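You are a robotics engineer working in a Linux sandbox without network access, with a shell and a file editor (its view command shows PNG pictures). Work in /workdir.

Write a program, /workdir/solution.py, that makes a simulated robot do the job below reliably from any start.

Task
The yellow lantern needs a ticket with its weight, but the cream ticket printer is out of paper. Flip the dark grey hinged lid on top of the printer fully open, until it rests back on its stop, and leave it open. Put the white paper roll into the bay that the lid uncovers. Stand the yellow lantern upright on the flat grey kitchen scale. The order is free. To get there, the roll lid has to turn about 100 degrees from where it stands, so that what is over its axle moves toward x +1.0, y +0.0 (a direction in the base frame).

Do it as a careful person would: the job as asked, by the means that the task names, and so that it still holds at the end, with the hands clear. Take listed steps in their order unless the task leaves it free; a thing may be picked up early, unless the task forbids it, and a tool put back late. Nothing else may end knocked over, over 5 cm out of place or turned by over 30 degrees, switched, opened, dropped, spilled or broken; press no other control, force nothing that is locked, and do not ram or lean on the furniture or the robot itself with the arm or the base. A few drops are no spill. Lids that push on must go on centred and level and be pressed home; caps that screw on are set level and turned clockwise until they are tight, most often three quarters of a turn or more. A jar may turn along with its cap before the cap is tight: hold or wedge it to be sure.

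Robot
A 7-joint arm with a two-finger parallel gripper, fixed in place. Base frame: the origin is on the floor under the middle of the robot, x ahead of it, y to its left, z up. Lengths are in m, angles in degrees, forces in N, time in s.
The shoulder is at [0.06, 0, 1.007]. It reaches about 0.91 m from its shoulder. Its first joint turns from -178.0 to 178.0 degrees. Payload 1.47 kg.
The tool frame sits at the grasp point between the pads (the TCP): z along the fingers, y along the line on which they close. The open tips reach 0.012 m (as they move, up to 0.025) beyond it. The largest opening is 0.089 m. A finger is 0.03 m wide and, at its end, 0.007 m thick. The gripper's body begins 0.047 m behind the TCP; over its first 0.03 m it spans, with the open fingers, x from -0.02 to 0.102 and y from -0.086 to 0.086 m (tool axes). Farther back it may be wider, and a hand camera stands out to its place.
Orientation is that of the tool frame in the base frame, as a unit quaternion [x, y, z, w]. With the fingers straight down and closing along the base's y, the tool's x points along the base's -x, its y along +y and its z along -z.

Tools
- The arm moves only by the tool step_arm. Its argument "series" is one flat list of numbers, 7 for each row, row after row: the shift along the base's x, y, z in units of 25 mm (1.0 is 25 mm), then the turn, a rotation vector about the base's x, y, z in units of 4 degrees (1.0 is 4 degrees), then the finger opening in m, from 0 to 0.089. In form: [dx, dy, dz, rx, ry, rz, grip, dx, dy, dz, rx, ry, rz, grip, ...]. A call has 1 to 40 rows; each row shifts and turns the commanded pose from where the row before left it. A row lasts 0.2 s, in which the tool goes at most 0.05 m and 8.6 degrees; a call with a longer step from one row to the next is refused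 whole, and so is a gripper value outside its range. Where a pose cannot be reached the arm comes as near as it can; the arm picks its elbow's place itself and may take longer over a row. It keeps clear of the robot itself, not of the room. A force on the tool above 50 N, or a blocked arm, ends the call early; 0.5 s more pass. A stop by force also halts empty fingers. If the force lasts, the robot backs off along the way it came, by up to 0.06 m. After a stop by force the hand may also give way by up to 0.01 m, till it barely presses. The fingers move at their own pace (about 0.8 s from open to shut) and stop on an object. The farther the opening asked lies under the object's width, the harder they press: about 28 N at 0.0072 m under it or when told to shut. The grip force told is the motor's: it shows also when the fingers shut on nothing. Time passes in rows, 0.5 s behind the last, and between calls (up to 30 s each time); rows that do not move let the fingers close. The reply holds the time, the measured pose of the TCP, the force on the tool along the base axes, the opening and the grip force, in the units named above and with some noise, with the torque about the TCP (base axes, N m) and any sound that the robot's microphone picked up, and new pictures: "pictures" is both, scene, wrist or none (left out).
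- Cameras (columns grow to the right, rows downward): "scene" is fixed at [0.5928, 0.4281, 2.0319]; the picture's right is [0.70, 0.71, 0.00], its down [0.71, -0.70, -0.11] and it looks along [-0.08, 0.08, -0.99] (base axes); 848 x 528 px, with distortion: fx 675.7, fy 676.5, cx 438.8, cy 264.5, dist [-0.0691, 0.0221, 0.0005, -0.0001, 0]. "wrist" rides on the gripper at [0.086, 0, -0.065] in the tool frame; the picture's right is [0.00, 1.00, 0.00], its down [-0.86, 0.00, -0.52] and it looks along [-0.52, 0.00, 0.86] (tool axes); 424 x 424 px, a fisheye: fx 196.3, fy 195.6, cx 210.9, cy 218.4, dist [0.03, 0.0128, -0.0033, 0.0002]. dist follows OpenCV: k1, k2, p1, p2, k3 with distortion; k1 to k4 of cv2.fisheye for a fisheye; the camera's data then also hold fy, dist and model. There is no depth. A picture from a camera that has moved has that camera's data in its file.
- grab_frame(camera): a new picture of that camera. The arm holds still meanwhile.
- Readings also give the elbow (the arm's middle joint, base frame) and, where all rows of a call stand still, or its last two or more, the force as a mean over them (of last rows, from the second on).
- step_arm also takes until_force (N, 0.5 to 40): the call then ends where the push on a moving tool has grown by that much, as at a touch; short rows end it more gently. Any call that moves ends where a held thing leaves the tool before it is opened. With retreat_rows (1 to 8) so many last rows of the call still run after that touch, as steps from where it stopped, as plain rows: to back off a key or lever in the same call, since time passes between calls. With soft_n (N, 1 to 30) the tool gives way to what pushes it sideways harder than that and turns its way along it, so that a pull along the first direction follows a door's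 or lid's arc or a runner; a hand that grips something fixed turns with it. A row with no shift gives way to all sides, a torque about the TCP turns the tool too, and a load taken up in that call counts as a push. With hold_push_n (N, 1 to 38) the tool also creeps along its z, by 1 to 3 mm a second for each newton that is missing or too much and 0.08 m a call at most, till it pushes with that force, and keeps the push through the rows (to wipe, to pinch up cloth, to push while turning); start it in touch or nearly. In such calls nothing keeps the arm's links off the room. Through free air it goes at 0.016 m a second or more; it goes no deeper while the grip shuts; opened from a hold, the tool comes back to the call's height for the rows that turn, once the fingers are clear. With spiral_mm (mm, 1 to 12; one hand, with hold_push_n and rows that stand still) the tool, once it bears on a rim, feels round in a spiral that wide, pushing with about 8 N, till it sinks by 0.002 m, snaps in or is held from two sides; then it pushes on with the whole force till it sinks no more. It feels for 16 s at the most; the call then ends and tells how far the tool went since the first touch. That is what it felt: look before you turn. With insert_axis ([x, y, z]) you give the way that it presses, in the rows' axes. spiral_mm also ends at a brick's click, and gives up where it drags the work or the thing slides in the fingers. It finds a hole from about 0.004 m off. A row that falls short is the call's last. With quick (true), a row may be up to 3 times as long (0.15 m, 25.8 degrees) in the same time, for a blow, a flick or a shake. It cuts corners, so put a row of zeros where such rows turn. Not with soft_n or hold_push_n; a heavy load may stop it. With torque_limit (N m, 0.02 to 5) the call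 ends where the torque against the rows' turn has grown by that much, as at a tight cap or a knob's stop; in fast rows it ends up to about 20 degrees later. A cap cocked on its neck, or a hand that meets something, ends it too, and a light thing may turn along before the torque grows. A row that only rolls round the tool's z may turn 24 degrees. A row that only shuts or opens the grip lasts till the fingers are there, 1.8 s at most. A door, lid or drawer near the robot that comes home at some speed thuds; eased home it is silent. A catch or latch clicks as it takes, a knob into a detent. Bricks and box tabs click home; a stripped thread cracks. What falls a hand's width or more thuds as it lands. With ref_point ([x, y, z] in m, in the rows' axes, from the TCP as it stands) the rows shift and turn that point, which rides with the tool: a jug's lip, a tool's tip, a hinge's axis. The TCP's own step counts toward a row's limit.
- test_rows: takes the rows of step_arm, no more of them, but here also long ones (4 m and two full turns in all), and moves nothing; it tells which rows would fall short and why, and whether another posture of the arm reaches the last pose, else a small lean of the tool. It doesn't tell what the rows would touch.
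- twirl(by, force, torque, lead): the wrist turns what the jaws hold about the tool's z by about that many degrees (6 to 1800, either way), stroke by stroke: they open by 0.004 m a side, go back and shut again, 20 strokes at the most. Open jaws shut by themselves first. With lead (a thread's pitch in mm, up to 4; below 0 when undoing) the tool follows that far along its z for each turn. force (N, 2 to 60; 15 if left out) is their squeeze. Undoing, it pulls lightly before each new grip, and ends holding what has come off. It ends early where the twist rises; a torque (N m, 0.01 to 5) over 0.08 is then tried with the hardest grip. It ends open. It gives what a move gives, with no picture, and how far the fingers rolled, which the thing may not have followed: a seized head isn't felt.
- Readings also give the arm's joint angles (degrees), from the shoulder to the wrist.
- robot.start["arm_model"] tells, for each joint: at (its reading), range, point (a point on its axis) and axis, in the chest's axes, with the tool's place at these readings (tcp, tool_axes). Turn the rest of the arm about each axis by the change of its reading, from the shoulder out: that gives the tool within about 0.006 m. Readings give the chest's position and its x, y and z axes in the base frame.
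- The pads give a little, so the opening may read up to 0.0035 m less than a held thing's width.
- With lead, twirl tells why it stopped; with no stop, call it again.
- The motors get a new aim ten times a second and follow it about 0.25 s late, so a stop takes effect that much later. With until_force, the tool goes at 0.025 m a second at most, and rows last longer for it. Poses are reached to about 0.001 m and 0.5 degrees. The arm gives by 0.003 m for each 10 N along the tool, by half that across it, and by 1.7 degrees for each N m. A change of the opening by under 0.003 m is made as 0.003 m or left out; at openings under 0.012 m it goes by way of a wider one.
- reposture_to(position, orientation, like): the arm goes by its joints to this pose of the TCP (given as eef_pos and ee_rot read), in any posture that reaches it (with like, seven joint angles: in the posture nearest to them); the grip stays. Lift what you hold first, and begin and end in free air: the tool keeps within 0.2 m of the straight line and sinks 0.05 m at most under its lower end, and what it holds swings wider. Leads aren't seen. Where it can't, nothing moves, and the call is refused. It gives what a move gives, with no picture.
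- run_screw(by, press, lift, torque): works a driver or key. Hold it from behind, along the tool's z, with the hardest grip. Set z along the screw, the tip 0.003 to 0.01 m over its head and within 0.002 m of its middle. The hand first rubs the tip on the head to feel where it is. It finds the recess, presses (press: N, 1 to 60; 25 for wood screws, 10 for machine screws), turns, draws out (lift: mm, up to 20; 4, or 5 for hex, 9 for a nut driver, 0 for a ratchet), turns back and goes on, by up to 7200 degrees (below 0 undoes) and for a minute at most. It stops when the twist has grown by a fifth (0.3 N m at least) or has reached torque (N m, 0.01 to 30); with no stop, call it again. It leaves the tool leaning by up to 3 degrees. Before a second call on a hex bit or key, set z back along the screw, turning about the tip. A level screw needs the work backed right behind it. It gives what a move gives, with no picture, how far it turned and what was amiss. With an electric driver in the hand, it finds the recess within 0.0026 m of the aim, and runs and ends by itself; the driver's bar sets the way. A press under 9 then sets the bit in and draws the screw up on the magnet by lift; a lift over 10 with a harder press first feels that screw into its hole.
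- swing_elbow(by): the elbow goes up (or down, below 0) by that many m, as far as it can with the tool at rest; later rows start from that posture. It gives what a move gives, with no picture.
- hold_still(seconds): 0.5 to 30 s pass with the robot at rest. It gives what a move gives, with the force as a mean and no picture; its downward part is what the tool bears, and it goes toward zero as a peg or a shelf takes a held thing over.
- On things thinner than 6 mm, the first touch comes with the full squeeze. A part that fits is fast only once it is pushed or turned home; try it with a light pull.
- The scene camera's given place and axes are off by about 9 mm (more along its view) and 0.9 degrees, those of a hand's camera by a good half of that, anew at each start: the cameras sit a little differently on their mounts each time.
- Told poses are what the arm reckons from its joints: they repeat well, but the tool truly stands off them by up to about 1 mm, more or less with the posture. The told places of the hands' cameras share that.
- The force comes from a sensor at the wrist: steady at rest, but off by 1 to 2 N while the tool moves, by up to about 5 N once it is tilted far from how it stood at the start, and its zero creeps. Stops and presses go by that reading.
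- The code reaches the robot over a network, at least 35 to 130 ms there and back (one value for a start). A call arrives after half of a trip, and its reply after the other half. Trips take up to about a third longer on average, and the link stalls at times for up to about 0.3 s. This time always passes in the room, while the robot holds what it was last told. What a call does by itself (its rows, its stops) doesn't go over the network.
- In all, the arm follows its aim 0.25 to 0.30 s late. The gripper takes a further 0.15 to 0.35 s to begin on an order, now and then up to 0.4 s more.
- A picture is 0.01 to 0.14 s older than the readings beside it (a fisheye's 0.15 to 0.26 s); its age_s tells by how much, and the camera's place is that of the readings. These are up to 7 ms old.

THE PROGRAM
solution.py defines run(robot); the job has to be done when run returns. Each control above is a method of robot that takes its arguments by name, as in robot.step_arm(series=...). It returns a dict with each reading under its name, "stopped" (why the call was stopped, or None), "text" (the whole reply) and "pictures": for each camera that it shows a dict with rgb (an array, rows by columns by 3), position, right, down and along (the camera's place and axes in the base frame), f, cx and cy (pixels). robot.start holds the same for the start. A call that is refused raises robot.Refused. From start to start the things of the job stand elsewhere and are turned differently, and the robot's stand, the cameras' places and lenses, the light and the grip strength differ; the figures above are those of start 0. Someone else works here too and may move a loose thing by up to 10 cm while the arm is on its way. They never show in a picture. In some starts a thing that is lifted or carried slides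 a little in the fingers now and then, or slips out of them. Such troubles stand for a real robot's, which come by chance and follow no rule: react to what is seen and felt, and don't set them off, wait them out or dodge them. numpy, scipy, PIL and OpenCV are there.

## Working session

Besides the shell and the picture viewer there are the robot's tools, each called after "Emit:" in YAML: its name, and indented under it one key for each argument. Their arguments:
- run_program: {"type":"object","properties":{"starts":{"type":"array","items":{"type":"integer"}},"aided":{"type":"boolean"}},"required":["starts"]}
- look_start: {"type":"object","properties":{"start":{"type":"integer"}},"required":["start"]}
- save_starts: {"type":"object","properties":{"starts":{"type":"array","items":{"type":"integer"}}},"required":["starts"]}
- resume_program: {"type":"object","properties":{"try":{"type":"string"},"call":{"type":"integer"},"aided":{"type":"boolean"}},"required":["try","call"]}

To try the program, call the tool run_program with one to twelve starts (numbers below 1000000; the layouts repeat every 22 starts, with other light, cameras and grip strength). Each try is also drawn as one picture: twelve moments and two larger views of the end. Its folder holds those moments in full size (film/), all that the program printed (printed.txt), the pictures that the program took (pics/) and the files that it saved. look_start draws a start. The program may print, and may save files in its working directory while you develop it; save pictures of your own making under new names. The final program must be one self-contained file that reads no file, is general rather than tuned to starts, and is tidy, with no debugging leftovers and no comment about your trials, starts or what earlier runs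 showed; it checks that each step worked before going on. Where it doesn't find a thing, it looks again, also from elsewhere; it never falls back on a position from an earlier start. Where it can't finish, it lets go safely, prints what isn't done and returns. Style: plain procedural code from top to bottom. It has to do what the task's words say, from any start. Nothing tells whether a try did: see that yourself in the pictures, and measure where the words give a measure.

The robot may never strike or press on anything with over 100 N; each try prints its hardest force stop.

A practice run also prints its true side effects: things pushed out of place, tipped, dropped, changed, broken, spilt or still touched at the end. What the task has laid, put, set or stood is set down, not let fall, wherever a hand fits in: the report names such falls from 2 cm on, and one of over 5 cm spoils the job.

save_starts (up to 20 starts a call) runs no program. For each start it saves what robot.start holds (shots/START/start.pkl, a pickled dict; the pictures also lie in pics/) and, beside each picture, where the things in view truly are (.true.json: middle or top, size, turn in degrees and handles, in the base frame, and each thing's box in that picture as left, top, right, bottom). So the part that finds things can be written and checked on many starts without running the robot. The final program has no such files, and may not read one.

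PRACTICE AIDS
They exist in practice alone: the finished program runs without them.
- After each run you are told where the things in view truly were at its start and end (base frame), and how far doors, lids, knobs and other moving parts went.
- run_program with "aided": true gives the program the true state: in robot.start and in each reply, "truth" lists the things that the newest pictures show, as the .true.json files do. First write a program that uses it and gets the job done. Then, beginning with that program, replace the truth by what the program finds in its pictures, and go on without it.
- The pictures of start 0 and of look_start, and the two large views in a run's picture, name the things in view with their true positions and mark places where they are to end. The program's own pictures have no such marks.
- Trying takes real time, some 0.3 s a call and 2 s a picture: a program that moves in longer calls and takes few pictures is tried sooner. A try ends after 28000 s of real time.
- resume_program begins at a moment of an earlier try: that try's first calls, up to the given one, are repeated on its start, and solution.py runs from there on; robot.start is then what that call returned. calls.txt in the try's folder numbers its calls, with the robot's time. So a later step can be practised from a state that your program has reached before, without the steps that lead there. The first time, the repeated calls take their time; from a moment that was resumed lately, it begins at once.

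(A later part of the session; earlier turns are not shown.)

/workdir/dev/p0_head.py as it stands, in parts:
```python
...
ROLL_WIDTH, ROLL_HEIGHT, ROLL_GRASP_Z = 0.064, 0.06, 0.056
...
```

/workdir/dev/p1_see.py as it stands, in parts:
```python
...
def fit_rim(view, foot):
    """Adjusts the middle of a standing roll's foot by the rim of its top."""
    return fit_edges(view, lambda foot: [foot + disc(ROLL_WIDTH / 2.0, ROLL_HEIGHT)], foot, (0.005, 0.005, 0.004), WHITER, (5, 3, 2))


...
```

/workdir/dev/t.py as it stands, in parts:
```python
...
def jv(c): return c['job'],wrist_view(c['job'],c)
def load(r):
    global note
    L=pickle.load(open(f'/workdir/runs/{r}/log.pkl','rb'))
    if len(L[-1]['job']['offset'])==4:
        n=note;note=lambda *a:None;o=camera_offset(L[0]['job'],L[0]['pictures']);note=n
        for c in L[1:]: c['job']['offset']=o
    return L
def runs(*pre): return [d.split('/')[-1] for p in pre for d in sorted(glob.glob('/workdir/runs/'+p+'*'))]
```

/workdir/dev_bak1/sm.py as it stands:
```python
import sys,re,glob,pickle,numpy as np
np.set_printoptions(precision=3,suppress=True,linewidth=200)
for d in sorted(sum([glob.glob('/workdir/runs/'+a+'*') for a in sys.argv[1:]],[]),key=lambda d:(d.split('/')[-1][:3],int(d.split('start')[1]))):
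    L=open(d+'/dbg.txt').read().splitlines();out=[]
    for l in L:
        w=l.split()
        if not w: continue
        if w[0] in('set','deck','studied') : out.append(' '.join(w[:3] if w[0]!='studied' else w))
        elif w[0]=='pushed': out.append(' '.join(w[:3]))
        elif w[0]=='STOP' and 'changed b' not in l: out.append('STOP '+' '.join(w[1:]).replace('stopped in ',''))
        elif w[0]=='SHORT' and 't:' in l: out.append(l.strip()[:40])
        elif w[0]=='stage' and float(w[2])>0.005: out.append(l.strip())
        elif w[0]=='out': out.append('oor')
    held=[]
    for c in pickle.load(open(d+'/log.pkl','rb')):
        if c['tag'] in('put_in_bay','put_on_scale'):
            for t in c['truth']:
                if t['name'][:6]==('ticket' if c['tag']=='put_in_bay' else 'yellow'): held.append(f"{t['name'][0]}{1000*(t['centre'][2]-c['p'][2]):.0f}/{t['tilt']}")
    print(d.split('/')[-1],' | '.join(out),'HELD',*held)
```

```bash
cd /workdir && python3 dev/sm.py 019 | cut -c1-1500; grep -v '^   \(lantern\|scale\|printer\|roll\|lid\|lying\)' runs/019_start14/dbg.txt | cut -c1-220 | head -150
```

```text
019_start0 set down 0.0012 | deck -0.0039 | pushed True 99.2222 | stage 2 0.054 | hold 0.0025 0.7407 | still 0.485 | set down -0.0001 HELD y-18/0 y-16/5 t-26/0 t-26/0 t-25/13
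019_start9 stage 0 0.0593 | set down 0.0004 | deck -0.004 | pushed True 99.5415 | hold 0.0005 0.5974 | set down -0.0004 HELD y-18/0 y-18/0 t-26/0 t-26/0 t-25/8
019_start14 set down 0.0028 | deck -0.0037 | pushed True 98.7854 | STOP 124.4 row 3: the held thing left the tool; the commande [-0.8, 0.2, -0.2] 0.0522 0.2 [-0.5703 -0.1368 0.0959] | hold -0.001 0.4868 | hold -0.0019 0.5063 | hold -0.0006 0.4872 | STOP 247.8 row 2: the arm was blocked (arm near the robot's [-0.9, 0.5, 0.2] 0.084 0.0 [-0.5705 -0.1377 0.0698] | STOP 248.4 row 1: the arm was blocked (arm near the robot's [-0.9, 0.5, 0.1] 0.0868 0.1 [-0.5705 -0.1377 0.0699] | still 0.0 | hold -0.0002 0.7273 | hold 0.0089 0.8734 | still 0.476 | set down 0.017 HELD y-18/0 y-17/7 t-26/0 t-26/0 t-26/0 t-26/0 t-35/1 t-38/16
019_start23 set STAGED DROP | studied 0.9706 [ 0.5035 0.1432 0.9321 81.3433 87.8712 -6.1085] | stage 3 0.1144 | stage 0 0.1186 | stage 3 0.1139 | stage 0 0.1178 | still 0.459 | set down -0.0008 | deck -0.0037 | pushed True 99.6978 | hold 0.0028 0.7887 | set down -0.0 HELD y-13/1 y-14/1 t-26/0 t-26/0 t-26/0
019_start24 STOP 30.6 row 5: the held thing left the tool; the commande [-0.7, 1.1, 0.1] 0.062 0.1 [-0.4521 0.0422 0.1243] | set STAGED DROP | STOP 71.9 row 8: the held thing left the tool; the commande [-0.6, 0.4, 2.3] 0.062 1.1 [-0.3703 0.1064 0.1244] | STOP 96.5 row 5: the held thing left the tool; the commande [-0.1, 1.1, 0.6] 0.062 0.1 [-0.3726 0.1346 0.1248] | set down 0.0006 | deck -0.0034 | pushed True 99.625 | hold 0.0008 0.7465 | set down -0.0006 HELD y-18/0 y-18/0 t-25/0 t-26/0 t-25/0
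019_start33 set STAGED DROP | studied 0.6853 [ 0.4863 0.146 0.9303 30.5256 86.7489 11.9615] | set down -0.001 | deck -0.0033 | pushed True 99.3746 | hold 0.0005 0.6974 | set down -0.0007 HELD y-14/2 y-13/2 t-26/0 t-25/0 t-26/0
   offset [-0.003   0.0088  0.0053  0.2728  0.0027 -0.2863] -0.6575
1 survey t 15.5 [-0.4    0.001  0.3  ] 55 25 [-33, -6, -2, 95, -1, 67, 0] 0.0889 0.0 [('ticket', [0.355, -0.131, 0.93], -122.0, 0), ('yellow', [0.53, -0.277, 0.967], -77.0, 0)]
2 survey t 17.6 [-0.4    0.001  0.3  ] 55 25 [-33, -7, -2, 96, -1, 66, 1] 0.0889 0.0 [('ticket', [0.355, -0.131, 0.93], -122.0, 0), ('yellow', [0.53, -0.277, 0.967], -77.0, 0)]
3 pick_up t 22.8 [-0.421  0.033  0.19 ] 103 43 [-23, -7, -18, 117, 43, 50, -77] 0.0889 0.0 [('ticket', [0.355, -0.131, 0.93], -122.0, 0), ('yellow', [0.53, -0.277, 0.967], -77.0, 0)]
   stage 0 0.0011
4 pick_up t 25.8 [-0.423  0.033  0.155] 103 43 [-23, -5, -18, 120, 47, 47, -82] 0.0889 0.1 [('ticket', [0.355, -0.131, 0.93], -122.0, 0), ('yellow', [0.53, -0.277, 0.967], -77.0, 0)]
   stage 1 0.0001
5 pick_up t 28.8 [-0.423  0.033  0.12 ] 103 43 [-22, -3, -18, 123, 51, 44, -87] 0.0889 0.1 [('ticket', [0.355, -0.131, 0.93], -122.0, 0), ('yellow', [0.53, -0.277, 0.967], -77.0, 0)]
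   stage 2 0.0002
6 pick_up t 31.9 [-0.424  0.033  0.085] 103 43 [-22, 0, -18, 126, 56, 41, -93] 0.0889 0.2 [('ticket', [0.355, -0.131, 0.93], -122.0, 0), ('yellow', [0.53, -0.277, 0.967], -77.0, 0)]
   stage 3 0.0003
   path 0.04 0.0
7 put_on_scale t 38.5 [-0.369  0.133  0.124] 59 43 [-7, 12, -24, 113, 15, 13, -11] 0.0735 27.9 [('ticket', [0.355, -0.131, 0.93], -122.0, 0), ('yellow', [0.63, -0.335, 1.006], -120.0, 0)]
8 put_on_scale t 42.0 [-0.285  0.273  0.125] 59 50 [-18, 44, -17, 70, 24, 19, -14] 0.0735 27.9 [('ticket', [0.355, -0.131, 0.93], -122.0, 0), ('yellow', [0.772, -0.42, 1.008], -121.0, 7)]
   still there [-0.0003 -0.0005  0.     -0.1329] 0.73
   STOP 45.3 stopped in row 14: the force on the tool changed by as much  [-0.5, 0.2, 0.9] 0.0735 27.9 [-0.2846  0.2732  0.1058]
   SHORT [ 0.0005 -0.0006  0.0109] 
   STOP 46.5 stopped in row 4: the force on the tool changed by as much a [-0.6, 0.0, 1.3] 0.0735 28.0 [-0.2847  0.2731  0.1057]
   SHORT [-0.0001  0.0001  0.0108] 
   set down 0.0028
9 survey t 58.3 [-0.4 -0.   0.3] 55 25 [-40, -7, 5, 96, 1, 67, 0] 0.0889 0.1 [('ticket', [0.355, -0.131, 0.93], -122.0, 0), ('yellow', [0.779, -0.424, 0.985], -120.0, 0)]
   still there [0.001  0.0002 0.     0.1412] 0.8269
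10 face_printer t 62.8 [-0.21 -0.    0.2 ] 5 45 [-42, 12, 0, 96, -44, 45, 68] 0.0886 0.0 [('ticket', [0.355, -0.131, 0.93], -122.0, 0), ('yellow', [0.779, -0.424, 0.985], -120.0, 0)]
11 raise_lid t 65.2 [-0.135 -0.002  0.156] 0 35 [-47, 29, 0, 75, -30, 53, 56] 0.0595 0.1 [('ticket', [0.355, -0.131, 0.93], -122.0, 0), ('yellow', [0.779, -0.424, 0.985], -120.0, 0)]
   still there [-0.0011  0.0009  0.     -0.6034] 0.5674
   STOP 69.6 stopped in row 10: the force on the tool changed by as much  [-1.3, 1.1, 0.2] 0.0595 0.1 [-0.1346 -0.0017  0.1108]
   SHORT [ 0.0002 -0.0002  0.0082] 
   STOP 70.9 stopped in row 4: the force on the tool changed by as much a [-0.9, 1.0, 0.3] 0.0595 0.6 [-0.1345 -0.0018  0.1109]
   SHORT [-0.0001 -0.0001  0.0083] 
   deck -0.0037
12 face_printer t 84.0 [-0.211 -0.002  0.2  ] 5 45 [-38, 11, -3, 97, -43, 45, 68] 0.0886 0.0 [('ticket', [0.355, -0.131, 0.93], -122.0, 0), ('yellow', [0.779, -0.424, 0.985], -120.0, 0)]
   STOP 94.7 stopped in row 10: the force on the tool changed by as much  [-1.9, 0.9, -0.1] 0.0 22.4 [-0.0126 -0.0072  0.1918]
   SHORT [-0.0007  0.0144  0.0038] 
   pushed True 98.7854 [-1.9  0.9 -0.1]
13 face_printer t 99.8 [-0.21  -0.003  0.2  ] 5 45 [-40, 11, -1, 97, -43, 45, 67] 0.0889 0.1 [('ticket', [0.355, -0.131, 0.93], -122.0, 0), ('yellow', [0.779, -0.424, 0.985], -120.0, 0)]
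14 face_printer t 102.1 [-0.21  -0.003  0.2  ] 5 45 [-40, 11, -1, 97, -43, 45, 67] 0.0889 0.1 [('ticket', [0.355, -0.131, 0.93], -122.0, 0), ('yellow', [0.779, -0.424, 0.985], -120.0, 0)]
15 survey t 106.4 [-0.4    0.     0.299] 55 25 [-36, -8, 2, 96, 0, 66, 0] 0.0889 0.0 [('ticket', [0.355, -0.131, 0.93], -122.0, 0), ('yellow', [0.779, -0.424, 0.985], -120.0, 0)]
16 pick_up t 112.1 [-0.569 -0.135  0.16 ] 16 35 [-19, -46, 12, 148, -26, 64, 73] 0.0889 0.1 [('ticket', [0.355, -0.131, 0.93], -122.0, 0), ('yellow', [0.779, -0.424, 0.985], -120.0, 0)]
   stage 0 0.0028
17 pick_up t 115.1 [-0.571 -0.138  0.125] 16 35 [-20, -46, 12, 153, -26, 59, 76] 0.0889 0.0 [('ticket', [0.355, -0.131, 0.93], -122.0, 0), ('yellow', [0.779, -0.424, 0.985], -120.0, 0)]
   stage 1 0.0
18 pick_up t 118.1 [-0.57  -0.138  0.09 ] 16 35 [-20, -44, 13, 158, -28, 54, 79] 0.0889 0.0 [('ticket', [0.355, -0.131, 0.93], -122.0, 0), ('yellow', [0.779, -0.424, 0.985], -120.0, 0)]
   stage 2 0.0
19 pick_up t 121.1 [-0.57  -0.137  0.055] 16 35 [-22, -42, 15, 162, -30, 48, 83] 0.0889 0.0 [('ticket', [0.355, -0.131, 0.93], -122.0, 0), ('yellow', [0.779, -0.424, 0.985], -120.0, 0)]
   stage 3 0.0
   STOP 124.4 stopped in row 3: the held thing left the tool; the commande [-0.8, 0.2, -0.2] 0.0522 0.2 [-0.5703 -0.1368  0.0959]
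   SHORT [ 0.0009  0.     -0.0001] 
20 face_printer t 134.5 [-0.21  -0.003  0.2  ] 5 45 [-40, 11, -2, 96, -42, 45, 66] 0.0889 0.1 [('ticket', [0.354, -0.131, 0.93], -124.0, 0), ('yellow', [0.779, -0.424, 0.985], -120.0, 0)]
21 survey t 138.8 [-0.4  0.   0.3] 55 25 [-36, -7, 1, 96, 0, 66, 0] 0.0889 0.1 [('ticket', [0.354, -0.131, 0.93], -124.0, 0), ('yellow', [0.779, -0.424, 0.985], -120.0, 0)]
22 pick_up t 144.5 [-0.568 -0.137  0.161] 16 35 [-19, -46, 12, 148, -26, 64, 73] 0.0889 0.0 [('ticket', [0.354, -0.131, 0.93], -124.0, 0), ('yellow', [0.779, -0.424, 0.985], -120.0, 0)]
   stage 0 0.0028
23 pick_up t 147.5 [-0.57  -0.14   0.126] 16 35 [-19, -46, 12, 153, -26, 59, 76] 0.0889 0.0 [('ticket', [0.354, -0.131, 0.93], -124.0, 0), ('yellow', [0.779, -0.424, 0.985], -120.0, 0)]
   stage 1 0.002
24 pick_up t 150.5 [-0.57  -0.138  0.091] 16 35 [-20, -45, 13, 158, -28, 53, 79] 0.0889 0.1 [('ticket', [0.354, -0.131, 0.93], -124.0, 0), ('yellow', [0.779, -0.424, 0.985], -120.0, 0)]
   stage 2 0.0
25 pick_up t 153.5 [-0.571 -0.138  0.056] 16 35 [-21, -42, 14, 162, -30, 47, 83] 0.0889 0.1 [('ticket', [0.354, -0.131, 0.93], -124.0, 0), ('yellow', [0.779, -0.424, 0.985], -120.0, 0)]
   stage 3 0.0
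26 bring_to_printer t 157.5 [-0.57  -0.138  0.096] 16 35 [-20, -45, 13, 157, -28, 54, 78] 0.0637 27.7 [('ticket', [0.355, -0.131, 0.97], -124.0, 0), ('yellow', [0.779, -0.424, 0.985], -120.0, 0)]
   hold -0.001 0.4868
   STOP 162.5 stopped in row 22: the force on the tool changed by as much  [-0.3, 0.7, -0.2] 0.0637 28.0 [-0.5698 -0.1379  0.0556]
   SHORT [-0.0002 -0.0005  0.0306] 
   STOP 163.5 stopped in row 2: the force on the tool changed by as much a [-1.0, 0.9, 0.7] 0.0637 27.9 [-0.5699 -0.1379  0.0556]
   SHORT [0.     0.0001 0.0306] 
27 face_printer t 175.0 [-0.21  -0.003  0.2  ] 5 45 [-40, 11, -2, 96, -42, 45, 66] 0.0889 0.1 [('ticket', [0.355, -0.131, 0.93], -124.0, 0), ('yellow', [0.779, -0.424, 0.985], -120.0, 0)]
28 survey t 179.3 [-0.4    0.     0.299] 55 25 [-36, -7, 1, 96, 0, 66, 0] 0.0889 0.0 [('ticket', [0.355, -0.131, 0.93], -124.0, 0), ('yellow', [0.779, -0.424, 0.985], -120.0, 0)]
29 pick_up t 184.9 [-0.568 -0.135  0.161] 16 35 [-20, -46, 12, 148, -25, 64, 73] 0.0889 0.0 [('ticket', [0.355, -0.131, 0.93], -124.0, 0), ('yellow', [0.779, -0.424, 0.985], -120.0, 0)]
   stage 0 0.0028
30 pick_up t 188.0 [-0.57  -0.137  0.126] 16 35 [-20, -46, 13, 153, -26, 59, 76] 0.0889 0.0 [('ticket', [0.355, -0.131, 0.93], -124.0, 0), ('yellow', [0.779, -0.424, 0.985], -120.0, 0)]
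   stage 1 0.0
31 pick_up t 191.1 [-0.57  -0.137  0.091] 16 35 [-21, -44, 14, 158, -27, 53, 79] 0.0889 0.1 [('ticket', [0.355, -0.131, 0.93], -124.0, 0), ('yellow', [0.779, -0.424, 0.985], -120.0, 0)]
   stage 2 0.0
32 pick_up t 194.1 [-0.57  -0.137  0.056] 16 35 [-22, -42, 15, 162, -29, 47, 83] 0.0889 0.0 [('ticket', [0.355, -0.131, 0.93], -124.0, 0), ('yellow', [0.779, -0.424, 0.985], -120.0, 0)]
   stage 3 0.0
33 bring_to_printer t 197.6 [-0.57  -0.137  0.095] 16 35 [-21, -45, 14, 157, -27, 54, 78] 0.0637 28.0 [('ticket', [0.356, -0.131, 0.969], -124.0, 0), ('yellow', [0.779, -0.424, 0.985], -120.0, 0)]
   hold -0.0019 0.5063
   STOP 202.6 stopped in row 22: the force on the tool changed by as much  [-0.9, 0.4, 0.7] 0.0637 28.0 [-0.5697 -0.1373  0.0559]
   SHORT [ 0.0004 -0.0006  0.0309] 
   STOP 203.7 stopped in row 3: the force on the tool changed by as much a [-1.1, 0.7, 0.6] 0.0637 27.5 [-0.5698 -0.1373  0.0559]
   SHORT [0.     0.0001 0.0309] 
34 face_printer t 215.3 [-0.209 -0.003  0.2  ] 5 45 [-40, 11, -2, 96, -43, 45, 67] 0.0889 0.1 [('ticket', [0.356, -0.131, 0.93], -124.0, 0), ('yellow', [0.779, -0.424, 0.985], -120.0, 0)]
35 survey t 219.6 [-0.4 -0.   0.3] 55 25 [-36, -7, 1, 96, 0, 67, 0] 0.0889 0.1 [('ticket', [0.356, -0.131, 0.93], -124.0, 0), ('yellow', [0.779, -0.424, 0.985], -120.0, 0)]
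36 pick_up t 225.3 [-0.568 -0.136  0.161] 16 35 [-20, -46, 12, 148, -26, 64, 73] 0.0889 0.0 [('ticket', [0.356, -0.131, 0.93], -124.0, 0), ('yellow', [0.779, -0.424, 0.985], -120.0, 0)]
   stage 0 0.0028
37 pick_up t 228.3 [-0.57  -0.138  0.125] 16 35 [-20, -46, 13, 153, -26, 59, 76] 0.0889 0.0 [('ticket', [0.356, -0.131, 0.93], -124.0, 0), ('yellow', [0.779, -0.424, 0.985], -120.0, 0)]
   stage 1 0.0
38 pick_up t 231.3 [-0.57  -0.138  0.091] 16 35 [-20, -45, 14, 158, -28, 54, 79] 0.0889 0.1 [('ticket', [0.356, -0.131, 0.93], -124.0, 0), ('yellow', [0.779, -0.424, 0.985], -120.0, 0)]
   stage 2 0.0
39 pick_up t 234.3 [-0.57  -0.138  0.056] 16 35 [-22, -42, 15, 162, -30, 48, 83] 0.0889 0.1 [('ticket', [0.356, -0.131, 0.93], -124.0, 0), ('yellow', [0.779, -0.424, 0.985], -120.0, 0)]
   stage 3 0.0
40 bring_to_printer t 238.5 [-0.57  -0.138  0.095] 16 35 [-21, -45, 14, 157, -27, 54, 78] 0.0637 27.7 [('ticket', [0.355, -0.132, 0.969], -124.0, 0), ('yellow', [0.779, -0.424, 0.985], -120.0, 0)]
   hold -0.0006 0.4872
   STOP 243.5 stopped in row 22: the force on the tool changed by as much  [-1.1, 0.7, 0.6] 0.0637 28.4 [-0.57   -0.1376  0.0558]
   SHORT [ 0.0001 -0.0003  0.0308] 
   STOP 244.6 stopped in row 3: the force on the tool changed by as much a [-0.9, 0.7, 0.6] 0.0637 28.0 [-0.5701 -0.1376  0.0558]
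   SHORT [0.     0.0001 0.0308] 
   STOP 247.8 stopped in row 2: the arm was blocked (arm near the robot's  [-0.9, 0.5, 0.2] 0.084 0.0 [-0.5705 -0.1377  0.0698]
   SHORT [-0.0001  0.0004 -0.0902] 
   STOP 248.4 stopped in row 1: the arm was blocked (arm near the robot's  [-0.9, 0.5, 0.1] 0.0868 0.1 [-0.5705 -0.1377  0.0699]
   SHORT [-0.1353  0.3608 -0.1301] 
41 face_printer t 249.2 [-0.571 -0.138  0.07 ] 16 35 [-22, -43, 15, 160, -28, 50, 81] 0.0889 0.1 [('ticket', [0.355, -0.132, 0.93], -124.0, 0), ('yellow', [0.779, -0.424, 0.985], -120.0, 0)]
   still there [0. 0. 0. 0.] 0.0
42 face_printer t 255.5 [-0.25   0.017  0.229] 10 42 [-35, 8, -3, 95, -36, 49, 59] 0.0889 0.0 [('ticket', [0.355, -0.132, 0.93], -124.0, 0), ('yellow', [0.779, -0.424, 0.985], -120.0, 0)]
43 survey t 260.5 [-0.4  0.   0.3] 55 25 [-32, -7, -3, 96, -1, 67, 1] 0.0889 0.1 [('ticket', [0.355, -0.132, 0.93], -124.0, 0), ('yellow', [0.779, -0.424, 0.985], -120.0, 0)]
44 pick_up t 265.6 [-0.566 -0.136  0.161] 115 35 [-16, -49, -21, 148, 16, 60, -65] 0.0889 0.0 [('ticket', [0.355, -0.132, 0.93], -124.0, 0), ('yellow', [0.779, -0.424, 0.985], -120.0, 0)]
   stage 0 0.004
45 pick_up t 268.6 [-0.571 -0.136  0.126] 116 35 [-16, -49, -22, 154, 16, 55, -67] 0.0889 0.0 [('ticket', [0.355, -0.132, 0.93], -124.0, 0), ('yellow', [0.779, -0.424, 0.985], -120.0, 0)]
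   stage 1 0.002
46 pick_up t 271.6 [-0.571 -0.138  0.091] 116 35 [-16, -48, -24, 159, 16, 50, -70] 0.0889 0.1 [('ticket', [0.355, -0.132, 0.93], -124.0, 0), ('yellow', [0.779, -0.424, 0.985], -120.0, 0)]
   stage 2 0.0
47 pick_up t 274.6 [-0.57  -0.138  0.056] 116 35 [-14, -46, -26, 163, 17, 44, -73] 0.0889 0.1 [('ticket', [0.355, -0.132, 0.93], -124.0, 0), ('yellow', [0.779, -0.424, 0.985], -120.0, 0)]
   stage 3 0.0
48 bring_to_printer t 278.2 [-0.571 -0.138  0.096] 116 35 [-16, -48, -24, 158, 16, 51, -69] 0.0633 27.7 [('ticket', [0.355, -0.132, 0.97], -124.0, 0), ('yellow', [0.779, -0.424, 0.985], -120.0, 0)]
   hold -0.0002 0.7273
   path 0.04 0.0
49 bring_to_printer t 286.6 [-0.285  0.081  0.096] 15 35 [-42, 20, 10, 98, -39, 42, 65] 0.0626 28.1 [('ticket', [0.574, -0.417, 0.961], 139.0, 1), ('yellow', [0.779, -0.424, 0.985], -120.0, 0)]
   hold 0.0089 0.8734
50 put_in_bay t 292.0 [-0.065 -0.     0.18 ] 1 50 [-49, 35, -1, 68, -43, 44, 62] 0.0626 27.7 [('ticket', [0.494, -0.647, 1.042], 126.0, 16), ('yellow', [0.779, -0.424, 0.985], -120.0, 0)]
   still there [-0.0009  0.0004  0.     -0.1864] 0.476
   STOP 298.1 stopped in row 7: the force on the tool changed by as much a [-1.4, 0.3, 0.0] 0.0626 28.0 [-0.0651 -0.      0.085 ]
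   SHORT [-0.0003  0.0006  0.027 ] 
   STOP 299.3 stopped in row 3: the force on the tool changed by as much a [-1.2, 0.2, 0.2] 0.0626 27.8 [-0.0652 -0.0001  0.085 ]
   SHORT [-0.0001  0.0001  0.027 ] 
   set down 0.017
51 face_printer t 307.6 [-0.209 -0.003  0.199] 6 45 [-40, 11, -2, 96, -43, 45, 67] 0.0889 0.2 [('ticket', [0.493, -0.641, 0.942], 125.0, 0), ('yellow', [0.779, -0.424, 0.985], -120.0, 0)]
52 survey t 311.8 [-0.4    0.     0.299] 55 25 [-36, -8, 1, 96, 0, 66, 0] 0.0889 0.1 [('ticket', [0.493, -0.641, 0.942], 125.0, 0), ('yellow', [0.779, -0.424, 0.985], -120.0, 0)]
   still there [ 0.001  -0.0001  0.      0.1837] 0.8462
53 face_printer t 316.3 [-0.21  -0.003  0.2  ] 5 45 [-44, 11, 2, 96, -43, 45, 67] 0.0889 0.1 [('ticket', [0.493, -0.641, 0.942], 125.0, 0), ('yellow', [0.779, -0.424, 0.985], -120.0, 0)]
54 face_printer t 318.6 [-0.21  -0.003  0.2  ] 5 45 [-44, 11, 2, 96, -43, 45, 67] 0.0889 0.1 [('ticket', [0.493, -0.641, 0.942], 125.0, 0), ('yellow', [0.779, -0.424, 0.985], -120.0, 0)]
```

View /workdir/runs/019_start33/film.png

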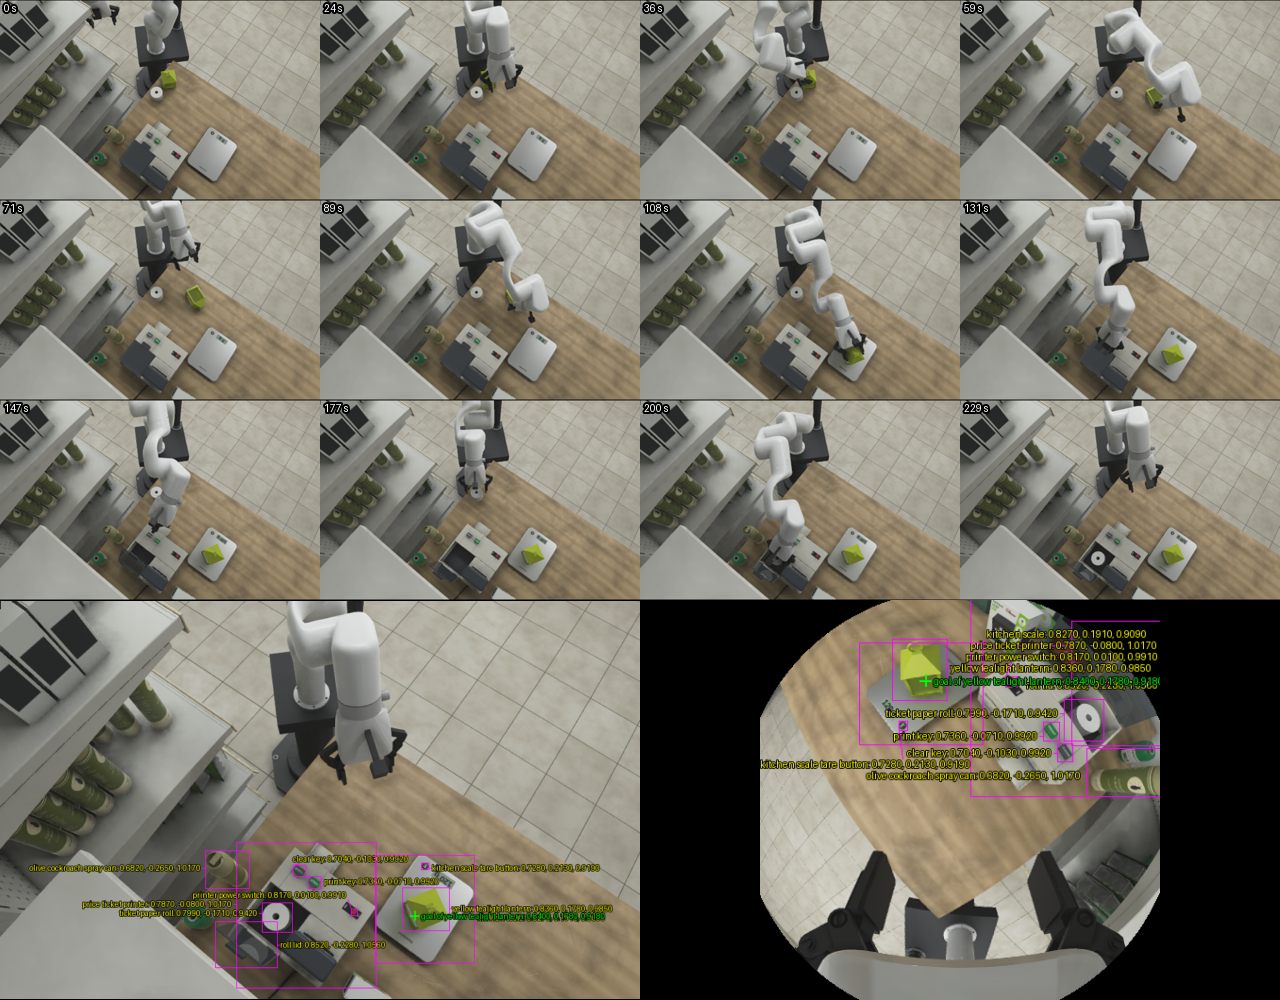

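```bash
cd /workdir && grep -n "blocked" -r runs/*/calls.txt | cut -c1-400 | head -20; grep -c . runs/019_start14/calls.txt; sed -n 125,136p runs/019_start14/calls.txt | cut -c1-300; grep -h "blocked" runs/*/dbg.txt | cut -c1-200 | head -20
```

```text
169
125 234.3 s step_arm
126 236.5 s step_arm
127 237.7 s step_arm
128 238.5 s step_arm
129 243.5 s step_arm
130 244.6 s step_arm
131 246.2 s step_arm
132 247.8 s step_arm
133 248.4 s step_arm
134 249.2 s step_arm
135 254.8 s step_arm
136 255.5 s step_arm
   STOP 220.5 stopped in row 2: the arm was blocked; the commanded pose is [0.1, 0.7, -0.1] 0.0888 0.0 [-0.4372 -0.0525  0.1469]
   STOP 235.7 stopped in row 15: the arm was blocked; the commanded pose i [-0.1, 0.3, -0.2] 0.0888 0.0 [-0.4335 -0.0497  0.1846]
   STOP 238.7 stopped in row 2: the arm was blocked; the commanded pose is [0.2, 0.2, -0.1] 0.0888 0.0 [-0.4341 -0.05    0.1924]
   STOP 247.2 stopped in row 2: the arm was blocked (forearm on something  [0.1, -0.6, -1.5] 0.0788 0.0 [-0.0597  0.0015  0.1415]
   STOP 262.3 stopped in row 13: the arm was blocked; the commanded pose i [-0.3, 0.3, 0.2] 0.0888 0.0 [-0.4274 -0.0379  0.2089]
   STOP 278.7 stopped in row 12: the arm was blocked; the commanded pose i [-0.2, 0.1, -0.5] 0.0888 0.0 [-0.4313 -0.0348  0.222 ]
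   STOP 294.1 stopped in row 11: the arm was blocked (forearm on something [0.2, 0.4, -0.6] 0.0888 0.0 [-0.4247 -0.0336  0.2239]
   STOP 309.0 stopped in row 10: the arm was blocked (forearm on something [-0.1, 0.1, -0.7] 0.0888 0.1 [-0.419  -0.0285  0.2347]
   STOP 324.6 stopped in row 9: the arm was blocked (forearm on something  [0.0, 0.2, -0.9] 0.0888 0.1 [-0.4227 -0.0255  0.2446]
   STOP 339.3 stopped in row 9: the arm was blocked (forearm on something  [0.1, -0.2, -0.5] 0.0888 0.0 [-0.4185 -0.0246  0.2445]
   STOP 354.7 stopped in row 8: the arm was blocked (forearm on something  [0.2, -0.3, -0.6] 0.0888 0.1 [-0.4138 -0.022   0.2509]
   STOP 369.2 stopped in row 8: the arm was blocked; the commanded pose is [0.1, 0.0, -0.5] 0.0888 0.1 [-0.4129 -0.0187  0.2561]
   STOP 383.4 stopped in row 7: the arm was blocked; the commanded pose is [0.4, 0.0, -0.8] 0.0888 0.0 [-0.4111 -0.016   0.2666]
   STOP 247.8 stopped in row 2: the arm was blocked (arm near the robot's  [-0.9, 0.5, 0.2] 0.084 0.0 [-0.5705 -0.1377  0.0698]
   STOP 248.4 stopped in row 1: the arm was blocked (arm near the robot's  [-0.9, 0.5, 0.1] 0.0868 0.1 [-0.5705 -0.1377  0.0699]
```

```bash
cd /workdir/dev && cat > h1.py <<'E'
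from t import *
import t
note=lambda *a:None
ims=[]
for r in runs('012','013','014','015','016','017','018','019'):
    try: L=load(r)
    except Exception as e: continue
    for i,c in enumerate(L[1:],1):
        if c['tag'] in('bring_to_printer','put_in_bay','deliver_roll') and abs(c['width']-0.063)<0.005:
            tr=[x for x in c['truth'] if x['name'].startswith('ticket')]
            if not tr: continue
            job,v=jv(c)
            g=c['p']-[0,0,ROLL_GRASP_Z]
            out=[]
            for d in (0,0.012,0.024,0.036):
                foot,q=fit_rim(v,g-[0,0,d]);out.append((round((g[2]-foot[2])*1000),round(q,2)))
            true=(g[2]-(tr[0]['centre'][2]-0.03))*1000
            if c['tag']!='put_in_bay' or true>6: print(r,i,c['tag'][:5],'true %.0f tilt %s'%(true,tr[0]['tilt']),[(int(a),float(b)) for a,b in out])
E
python3 h1.py
```

```text
012_start7 27 put_i true 25 tilt 0 [(7, 0.3), (14, 0.27), (25, 0.86), (25, 0.86)]
015_start10 26 bring true -0 tilt 0 [(2, 0.85), (2, 0.83), (24, 0.42), (33, 0.3)]
015_start10 27 bring true 0 tilt 0 [(3, 0.96), (3, 0.96), (17, 0.39), (32, 0.33)]
015_start17 20 bring true 0 tilt 0 [(1, 0.66), (1, 0.61), (7, 0.5), (31, 0.24)]
015_start17 33 bring true -0 tilt 0 [(2, 0.95), (2, 0.97), (7, 0.51), (30, 0.25)]
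015_start17 34 bring true -0 tilt 0 [(2, 0.97), (2, 0.98), (7, 0.51), (33, 0.32)]
015_start18 20 bring true -0 tilt 0 [(2, 1.0), (2, 1.0), (19, 0.33), (33, 0.33)]
015_start18 21 bring true -0 tilt 0 [(2, 0.96), (2, 0.99), (12, 0.39), (31, 0.28)]
015_start19 20 bring true 4 tilt 1 [(6, 1.0), (6, 1.0), (7, 0.68), (27, 0.22)]
015_start19 21 bring true 3 tilt 1 [(6, 1.0), (6, 1.0), (6, 0.95), (31, 0.23)]
015_start19 22 put_i true 7 tilt 2 [(-3, 0.49), (6, 0.36), (12, 0.46), (31, 0.27)]
015_start20 21 bring true 1 tilt 0 [(1, 0.63), (2, 0.72), (8, 0.46), (34, 0.29)]
015_start20 22 bring true 1 tilt 0 [(3, 0.92), (15, 0.26), (20, 0.29), (36, 0.31)]
015_start21 20 bring true -1 tilt 0 [(0, 0.68), (1, 0.69), (4, 0.56), (28, 0.2)]
015_start21 21 bring true -0 tilt 0 [(1, 1.0), (2, 1.0), (5, 0.57), (28, 0.21)]
015_start4 22 bring true 0 tilt 0 [(2, 0.69), (2, 0.68), (10, 0.48), (28, 0.28)]
015_start4 23 bring true -1 tilt 0 [(3, 1.0), (3, 0.99), (11, 0.39), (32, 0.31)]
015_start4 42 bring true 1 tilt 0 [(2, 1.0), (2, 0.99), (8, 0.51), (29, 0.29)]
015_start4 43 bring true -0 tilt 0 [(2, 1.0), (2, 0.99), (13, 0.39), (30, 0.29)]
015_start7 20 bring true -0 tilt 0 [(3, 0.72), (3, 0.81), (13, 0.42), (29, 0.25)]
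015_start7 21 bring true 0 tilt 0 [(3, 0.95), (3, 0.96), (10, 0.54), (26, 0.28)]
015_start8 32 bring true -0 tilt 0 [(3, 1.0), (3, 0.98), (10, 0.46), (39, 0.23)]
015_start8 33 bring true 0 tilt 0 [(3, 0.91), (4, 0.91), (14, 0.45), (30, 0.28)]
016_start11 20 bring true -1 tilt 0 [(1, 0.76), (1, 0.86), (5, 0.53), (33, 0.26)]
016_start11 21 bring true -2 tilt 0 [(1, 1.0), (2, 1.0), (5, 0.54), (28, 0.25)]
016_start13 21 bring true 0 tilt 0 [(2, 0.98), (2, 0.98), (16, 0.34), (30, 0.33)]
016_start13 22 bring true 1 tilt 0 [(3, 1.0), (3, 1.0), (13, 0.41), (35, 0.28)]
016_start15 20 bring true 0 tilt 0 [(0, 0.67), (0, 0.67), (10, 0.49), (30, 0.21)]
016_start15 21 bring true -1 tilt 0 [(2, 0.89), (2, 0.89), (16, 0.35), (33, 0.3)]
016_start15 28 bring true -2 tilt 90 [(-1, 0.22), (15, 0.28), (16, 0.27), (36, 0.12)]
016_start2 21 bring true 0 tilt 0 [(1, 0.72), (1, 0.75), (4, 0.54), (29, 0.24)]
016_start2 22 bring true -0 tilt 0 [(1, 1.0), (1, 1.0), (4, 0.56), (30, 0.2)]
016_start2 29 bring true -3 tilt 90 [(1, 0.18), (14, 0.3), (15, 0.31), (35, 0.12)]
016_start3 20 bring true 1 tilt 0 [(3, 0.94), (3, 0.94), (8, 0.51), (29, 0.3)]
016_start3 21 bring true 1 tilt 0 [(3, 1.0), (3, 1.0), (9, 0.51), (29, 0.24)]
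016_start3 28 bring true -0 tilt 0 [(2, 1.0), (3, 1.0), (16, 0.41), (31, 0.32)]
016_start3 29 bring true 0 tilt 0 [(3, 1.0), (3, 1.0), (8, 0.51), (26, 0.29)]
016_start5 20 bring true -0 tilt 0 [(2, 1.0), (2, 1.0), (7, 0.49), (28, 0.32)]
016_start5 21 bring true -0 tilt 0 [(3, 1.0), (3, 1.0), (7, 0.51), (30, 0.31)]
016_start6 21 bring true -0 tilt 0 [(3, 0.7), (3, 0.7), (9, 0.49), (29, 0.25)]
016_start6 22 bring true 0 tilt 0 [(3, 0.88), (3, 0.87), (18, 0.37), (32, 0.33)]
016_start9 21 bring true -0 tilt 0 [(1, 0.59), (3, 0.54), (19, 0.31), (29, 0.23)]
016_start9 22 bring true 0 tilt 0 [(2, 0.99), (3, 0.72), (18, 0.31), (30, 0.25)]
017_start11 20 bring true -0 tilt 0 [(2, 0.79), (3, 0.79), (6, 0.52), (29, 0.23)]
017_start11 21 bring true 1 tilt 0 [(3, 1.0), (3, 1.0), (6, 0.54), (26, 0.3)]
017_start11 29 bring true -0 tilt 180 [(2, 0.97), (2, 0.97), (4, 0.54), (32, 0.39)]
017_start11 30 bring true -1 tilt 180 [(3, 1.0), (3, 1.0), (5, 0.56), (28, 0.29)]
017_start13 21 bring true 1 tilt 0 [(2, 0.97), (3, 1.0), (18, 0.36), (27, 0.26)]
017_start13 22 bring true 1 tilt 0 [(4, 0.99), (4, 0.99), (10, 0.51), (33, 0.28)]
017_start15 20 bring true 0 tilt 0 [(1, 0.58), (3, 0.58), (18, 0.37), (31, 0.3)]
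017_start15 21 bring true 1 tilt 0 [(4, 0.95), (4, 0.95), (14, 0.38), (32, 0.25)]
017_start15 34 bring true -0 tilt 180 [(1, 1.0), (1, 1.0), (9, 0.45), (34, 0.28)]
017_start15 35 bring true -1 tilt 180 [(2, 0.95), (2, 0.97), (14, 0.37), (33, 0.3)]
017_start2 21 bring true -0 tilt 0 [(0, 0.71), (1, 0.75), (3, 0.55), (30, 0.2)]
017_start2 22 bring true -0 tilt 0 [(1, 0.86), (1, 0.89), (11, 0.41), (30, 0.19)]
017_start2 35 bring true -0 tilt 0 [(0, 0.97), (1, 0.97), (5, 0.55), (32, 0.27)]
017_start2 36 bring true -1 tilt 0 [(1, 0.95), (2, 0.96), (7, 0.51), (29, 0.21)]
017_start3 21 bring true 1 tilt 0 [(3, 0.95), (3, 0.92), (7, 0.51), (30, 0.28)]
017_start3 22 bring true 0 tilt 0 [(3, 0.97), (4, 0.97), (8, 0.49), (30, 0.27)]
017_start5 20 bring true 0 tilt 0 [(2, 0.99), (2, 0.99), (8, 0.48), (28, 0.29)]
017_start5 21 bring true 0 tilt 1 [(3, 1.0), (3, 1.0), (8, 0.51), (29, 0.3)]
017_start6 23 bring true -1 tilt 0 [(2, 0.76), (2, 0.76), (6, 0.51), (31, 0.3)]
017_start6 24 bring true -0 tilt 0 [(3, 0.91), (3, 0.91), (16, 0.35), (32, 0.28)]
017_start9 21 bring true 0 tilt 0 [(1, 0.62), (1, 0.61), (22, 0.29), (31, 0.27)]
017_start9 22 bring true 1 tilt 0 [(3, 0.96), (3, 0.96), (9, 0.47), (31, 0.25)]
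018_start26 28 bring true 0 tilt 0 [(0, 0.61), (3, 0.68), (9, 0.51), (28, 0.29)]
018_start26 29 bring true -0 tilt 0 [(3, 0.99), (3, 0.99), (8, 0.51), (22, 0.39)]
018_start3 20 bring true 0 tilt 0 [(2, 0.92), (2, 0.91), (9, 0.47), (25, 0.33)]
018_start3 21 bring true -0 tilt 0 [(3, 1.0), (3, 1.0), (7, 0.51), (30, 0.26)]
018_start3 37 bring true -0 tilt 0 [(2, 0.95), (2, 0.97), (8, 0.48), (30, 0.24)]
018_start3 38 bring true -0 tilt 0 [(3, 0.97), (3, 0.95), (7, 0.49), (30, 0.25)]
018_start33 51 bring true 1 tilt 0 [(2, 0.7), (2, 0.77), (5, 0.54), (30, 0.2)]
018_start33 52 bring true 0 tilt 0 [(1, 0.7), (12, 0.33), (23, 0.34), (34, 0.32)]
018_start37 31 bring true -1 tilt 0 [(1, 0.66), (1, 0.69), (8, 0.39), (29, 0.18)]
018_start37 32 bring true -1 tilt 0 [(1, 0.96), (1, 0.96), (4, 0.48), (31, 0.19)]
018_start5 20 bring true -1 tilt 0 [(1, 1.0), (2, 1.0), (8, 0.51), (35, 0.24)]
018_start5 27 bring true 0 tilt 0 [(2, 1.0), (2, 1.0), (10, 0.48), (32, 0.29)]
018_start5 28 bring true 0 tilt 0 [(3, 1.0), (3, 0.99), (10, 0.46), (30, 0.29)]
018_start5 35 bring true -1 tilt 180 [(2, 0.99), (2, 0.99), (6, 0.5), (31, 0.26)]
018_start5 41 bring true 1 tilt 180 [(3, 1.0), (3, 1.0), (7, 0.51), (29, 0.29)]
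018_start5 42 bring true 1 tilt 179 [(3, 1.0), (3, 1.0), (7, 0.52), (30, 0.32)]
018_start9 21 bring true 0 tilt 0 [(1, 0.57), (4, 0.5), (16, 0.32), (27, 0.24)]
018_start9 22 bring true -0 tilt 0 [(3, 0.99), (3, 0.99), (22, 0.35), (32, 0.26)]
018_start9 31 bring true 1 tilt 180 [(3, 0.96), (3, 0.99), (10, 0.49), (38, 0.32)]
018_start9 32 bring true 1 tilt 180 [(4, 0.97), (4, 0.97), (12, 0.43), (31, 0.2)]
019_start0 23 bring true -0 tilt 0 [(3, 0.74), (3, 0.71), (10, 0.5), (35, 0.26)]
019_start0 24 bring true -0 tilt 0 [(3, 0.96), (3, 0.96), (11, 0.5), (29, 0.25)]
019_start14 26 bring true -0 tilt 0 [(-1, 0.49), (1, 0.49), (4, 0.51), (28, 0.19)]
019_start14 33 bring true 0 tilt 0 [(-2, 0.51), (2, 0.49), (4, 0.51), (28, 0.26)]
019_start14 40 bring true 0 tilt 0 [(-1, 0.49), (1, 0.49), (4, 0.51), (27, 0.27)]
019_start14 48 bring true -0 tilt 0 [(0, 0.73), (1, 0.72), (5, 0.57), (26, 0.29)]
019_start14 49 bring true 9 tilt 1 [(9, 0.87), (11, 0.93), (11, 0.97), (19, 0.45)]
019_start14 50 put_i true 12 tilt 16 [(9, 0.44), (16, 0.88), (16, 0.86), (28, 0.32)]
019_start23 39 bring true 0 tilt 0 [(3, 0.79), (3, 0.78), (6, 0.53), (28, 0.27)]
019_start23 40 bring true -0 tilt 0 [(3, 1.0), (3, 1.0), (5, 0.55), (30, 0.28)]
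019_start24 35 bring true -1 tilt 0 [(1, 0.75), (2, 0.79), (7, 0.51), (36, 0.26)]
019_start24 36 bring true -0 tilt 0 [(2, 0.89), (2, 0.92), (13, 0.4), (31, 0.28)]
019_start33 28 bring true -0 tilt 0 [(1, 0.7), (2, 0.74), (11, 0.45), (32, 0.27)]
019_start33 29 bring true -1 tilt 0 [(2, 0.97), (2, 0.97), (9, 0.5), (34, 0.3)]
019_start9 22 bring true -0 tilt 0 [(0, 0.6), (6, 0.46), (18, 0.35), (29, 0.28)]
019_start9 23 bring true -0 tilt 0 [(3, 1.0), (3, 1.0), (9, 0.49), (33, 0.29)]
```

```bash
cd /workdir && cat > solution.py <<'E'
import numpy as np
def run(robot):
    print(robot.start['text'][:600])
    for k in range(3):
        r=robot.step_arm(series=[0,0,0,0,0,0,0.084]+[0,0,1.04,0,0,0,0.084]*4,until_force=8.0)
        print(r['stopped'],r['eef_pos'],r['joint angles'],r['elbow'])
        if not r['stopped']: break
E
```

```text
(no output)
```

Emit:
resume_program:
  try: "019_start14"
  call: 132

```text
start 14: the program ran to its end; ended at 251 s after 3 calls; force stops 0; side effects: none; picture: runs/020_start14/film.png
truly, at the start (base frame, m): roll lid middle [0.491, -0.631, 0.99], turned to -0.0 degrees (shut 0.0, open 100.0); ticket paper roll middle [0.355, -0.131, 0.93], turned -122.0 degrees; yellow tealight lantern middle [0.53, -0.277, 0.967], turned -77.0 degrees; kitchen scale pan top [0.77, -0.418, 0.918], turned 180.0 degrees; olive cockroach spray can middle [0.002, -0.443, 1.215], turned 162.0 degrees; solar wall light box middle [0.062, -0.495, 1.523], turned 180.0 degrees; olive cockroach spray can middle [0.345, -0.62, 1.017], turned 180.0 degrees; solar wall light box middle [-0.044, -0.405, 1.523], turned 180.0 degrees; clear key middle [0.475, -0.519, 0.992], slid to -0.0 (shut 0.0, open 0.003); print key middle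 [0.52, -0.519, 0.992], slid to -0.0 (shut 0.0, open 0.003)
truly, at the end (base frame, m): roll lid middle [0.491, -0.714, 1.056], turned to 100.0 degrees (shut 0.0, open 100.0); ticket paper roll middle [0.355, -0.132, 0.93], turned -124.0 degrees; printer roll bay top [0.495, -0.638, 0.912], turned -180.0 degrees; yellow tealight lantern middle [0.779, -0.424, 0.985], turned -120.0 degrees; kitchen scale pan top [0.77, -0.418, 0.918], turned 180.0 degrees; kitchen scale tare button middle [0.715, -0.314, 0.919], slid to -0.0 (shut 0.0, open 0.002); clear key middle [0.474, -0.522, 0.992], slid to -0.0 (shut 0.0, open 0.003); print key middle [0.519, -0.521, 0.992], slid to -0.0 (shut 0.0, open 0.003)
truly, parts that move: roll lid turns from 0 (shut) to 100 (open) degrees: -0 at the start, -0 to 100 on the way, 100 at the end; clear key slides from 0 (shut) to 3 (open) mm: -0 at the start, -0 to -0 on the way, -0 at the end; print key slides from 0 (shut) to 3 (open) mm: -0 at the start, -0 to -0 on the way, -0 at the end; printer power switch slides from 0 (shut) to 12 (open) mm: 0 at the start, 0 to 0 on the way, 0 at the end; kitchen scale tare button slides from 0 (shut) to 2 (open) mm: -0 at the start, -0 to -0 on the way, -0 at the end; top ticket cabinet drawer slides from 0 (shut) to 475 (open) mm: 0 at the start, 0 to 0 on the way, 0 at the end; second ticket cabinet drawer slides from 0 (shut) to 475 (open) mm: 0 at the start, 0 to 0 on the way, 0 at the end; test box door turns from 0 (shut) to 115 (open) degrees: 0 at the start, 0 to 0 on the way, 0 at the end
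t: 247.8
eef_pos: [0.3554, -0.1319, 0.9698]
ee_rot: [0.761, -0.575, 0.24, 0.183]
force: [-0.9, 0.5, 0.2]
wrist_torque: [-0.04, -0.1, 0.07]
width: 0.084
grip_force: 0.1
joint angles: [-21.5, -43.3, 14.7, 160.2, -28.5, 50.0, 81.0]
elbow: [-0.088, 0.0729, 1.2551]
joints allow a turn about the tool's z of: [0.0, -280.0]
chest position: [0.0, 0.0001, 1.0068]
chest axes: [[1.0, 0.0, 0.0], [0.0, 1.0, 0.0], [0.0, 0.0, 1.0]]
stops so far: 1
stopped in row 2: the arm was blocked (arm near the robot's body); the commanded pose is now the measured one
stopped in row 2: the arm was blocked (arm near the robot's body); the commanded pose is now the measured one [0.3554, -0.1319, 0.97] [-21.6, -43.4, 14.7, 160.2, -28.5, 50.0, 81.0] [-0.088, 0.0729, 1.2551]
stopped in row 2: the arm was blocked (arm near the robot's body); the commanded pose is now the measured one [0.3554, -0.1319, 0.9698] [-21.6, -43.4, 14.7, 160.2, -28.5, 50.0, 81.0] [-0.088, 0.0729, 1.2551]
stopped in row 2: the arm was blocked (arm near the robot's body); the commanded pose is now the measured one [0.3553, -0.1319, 0.9696] [-21.6, -43.3, 14.7, 160.2, -28.5, 50.0, 81.0] [-0.088, 0.0729, 1.2551]
```

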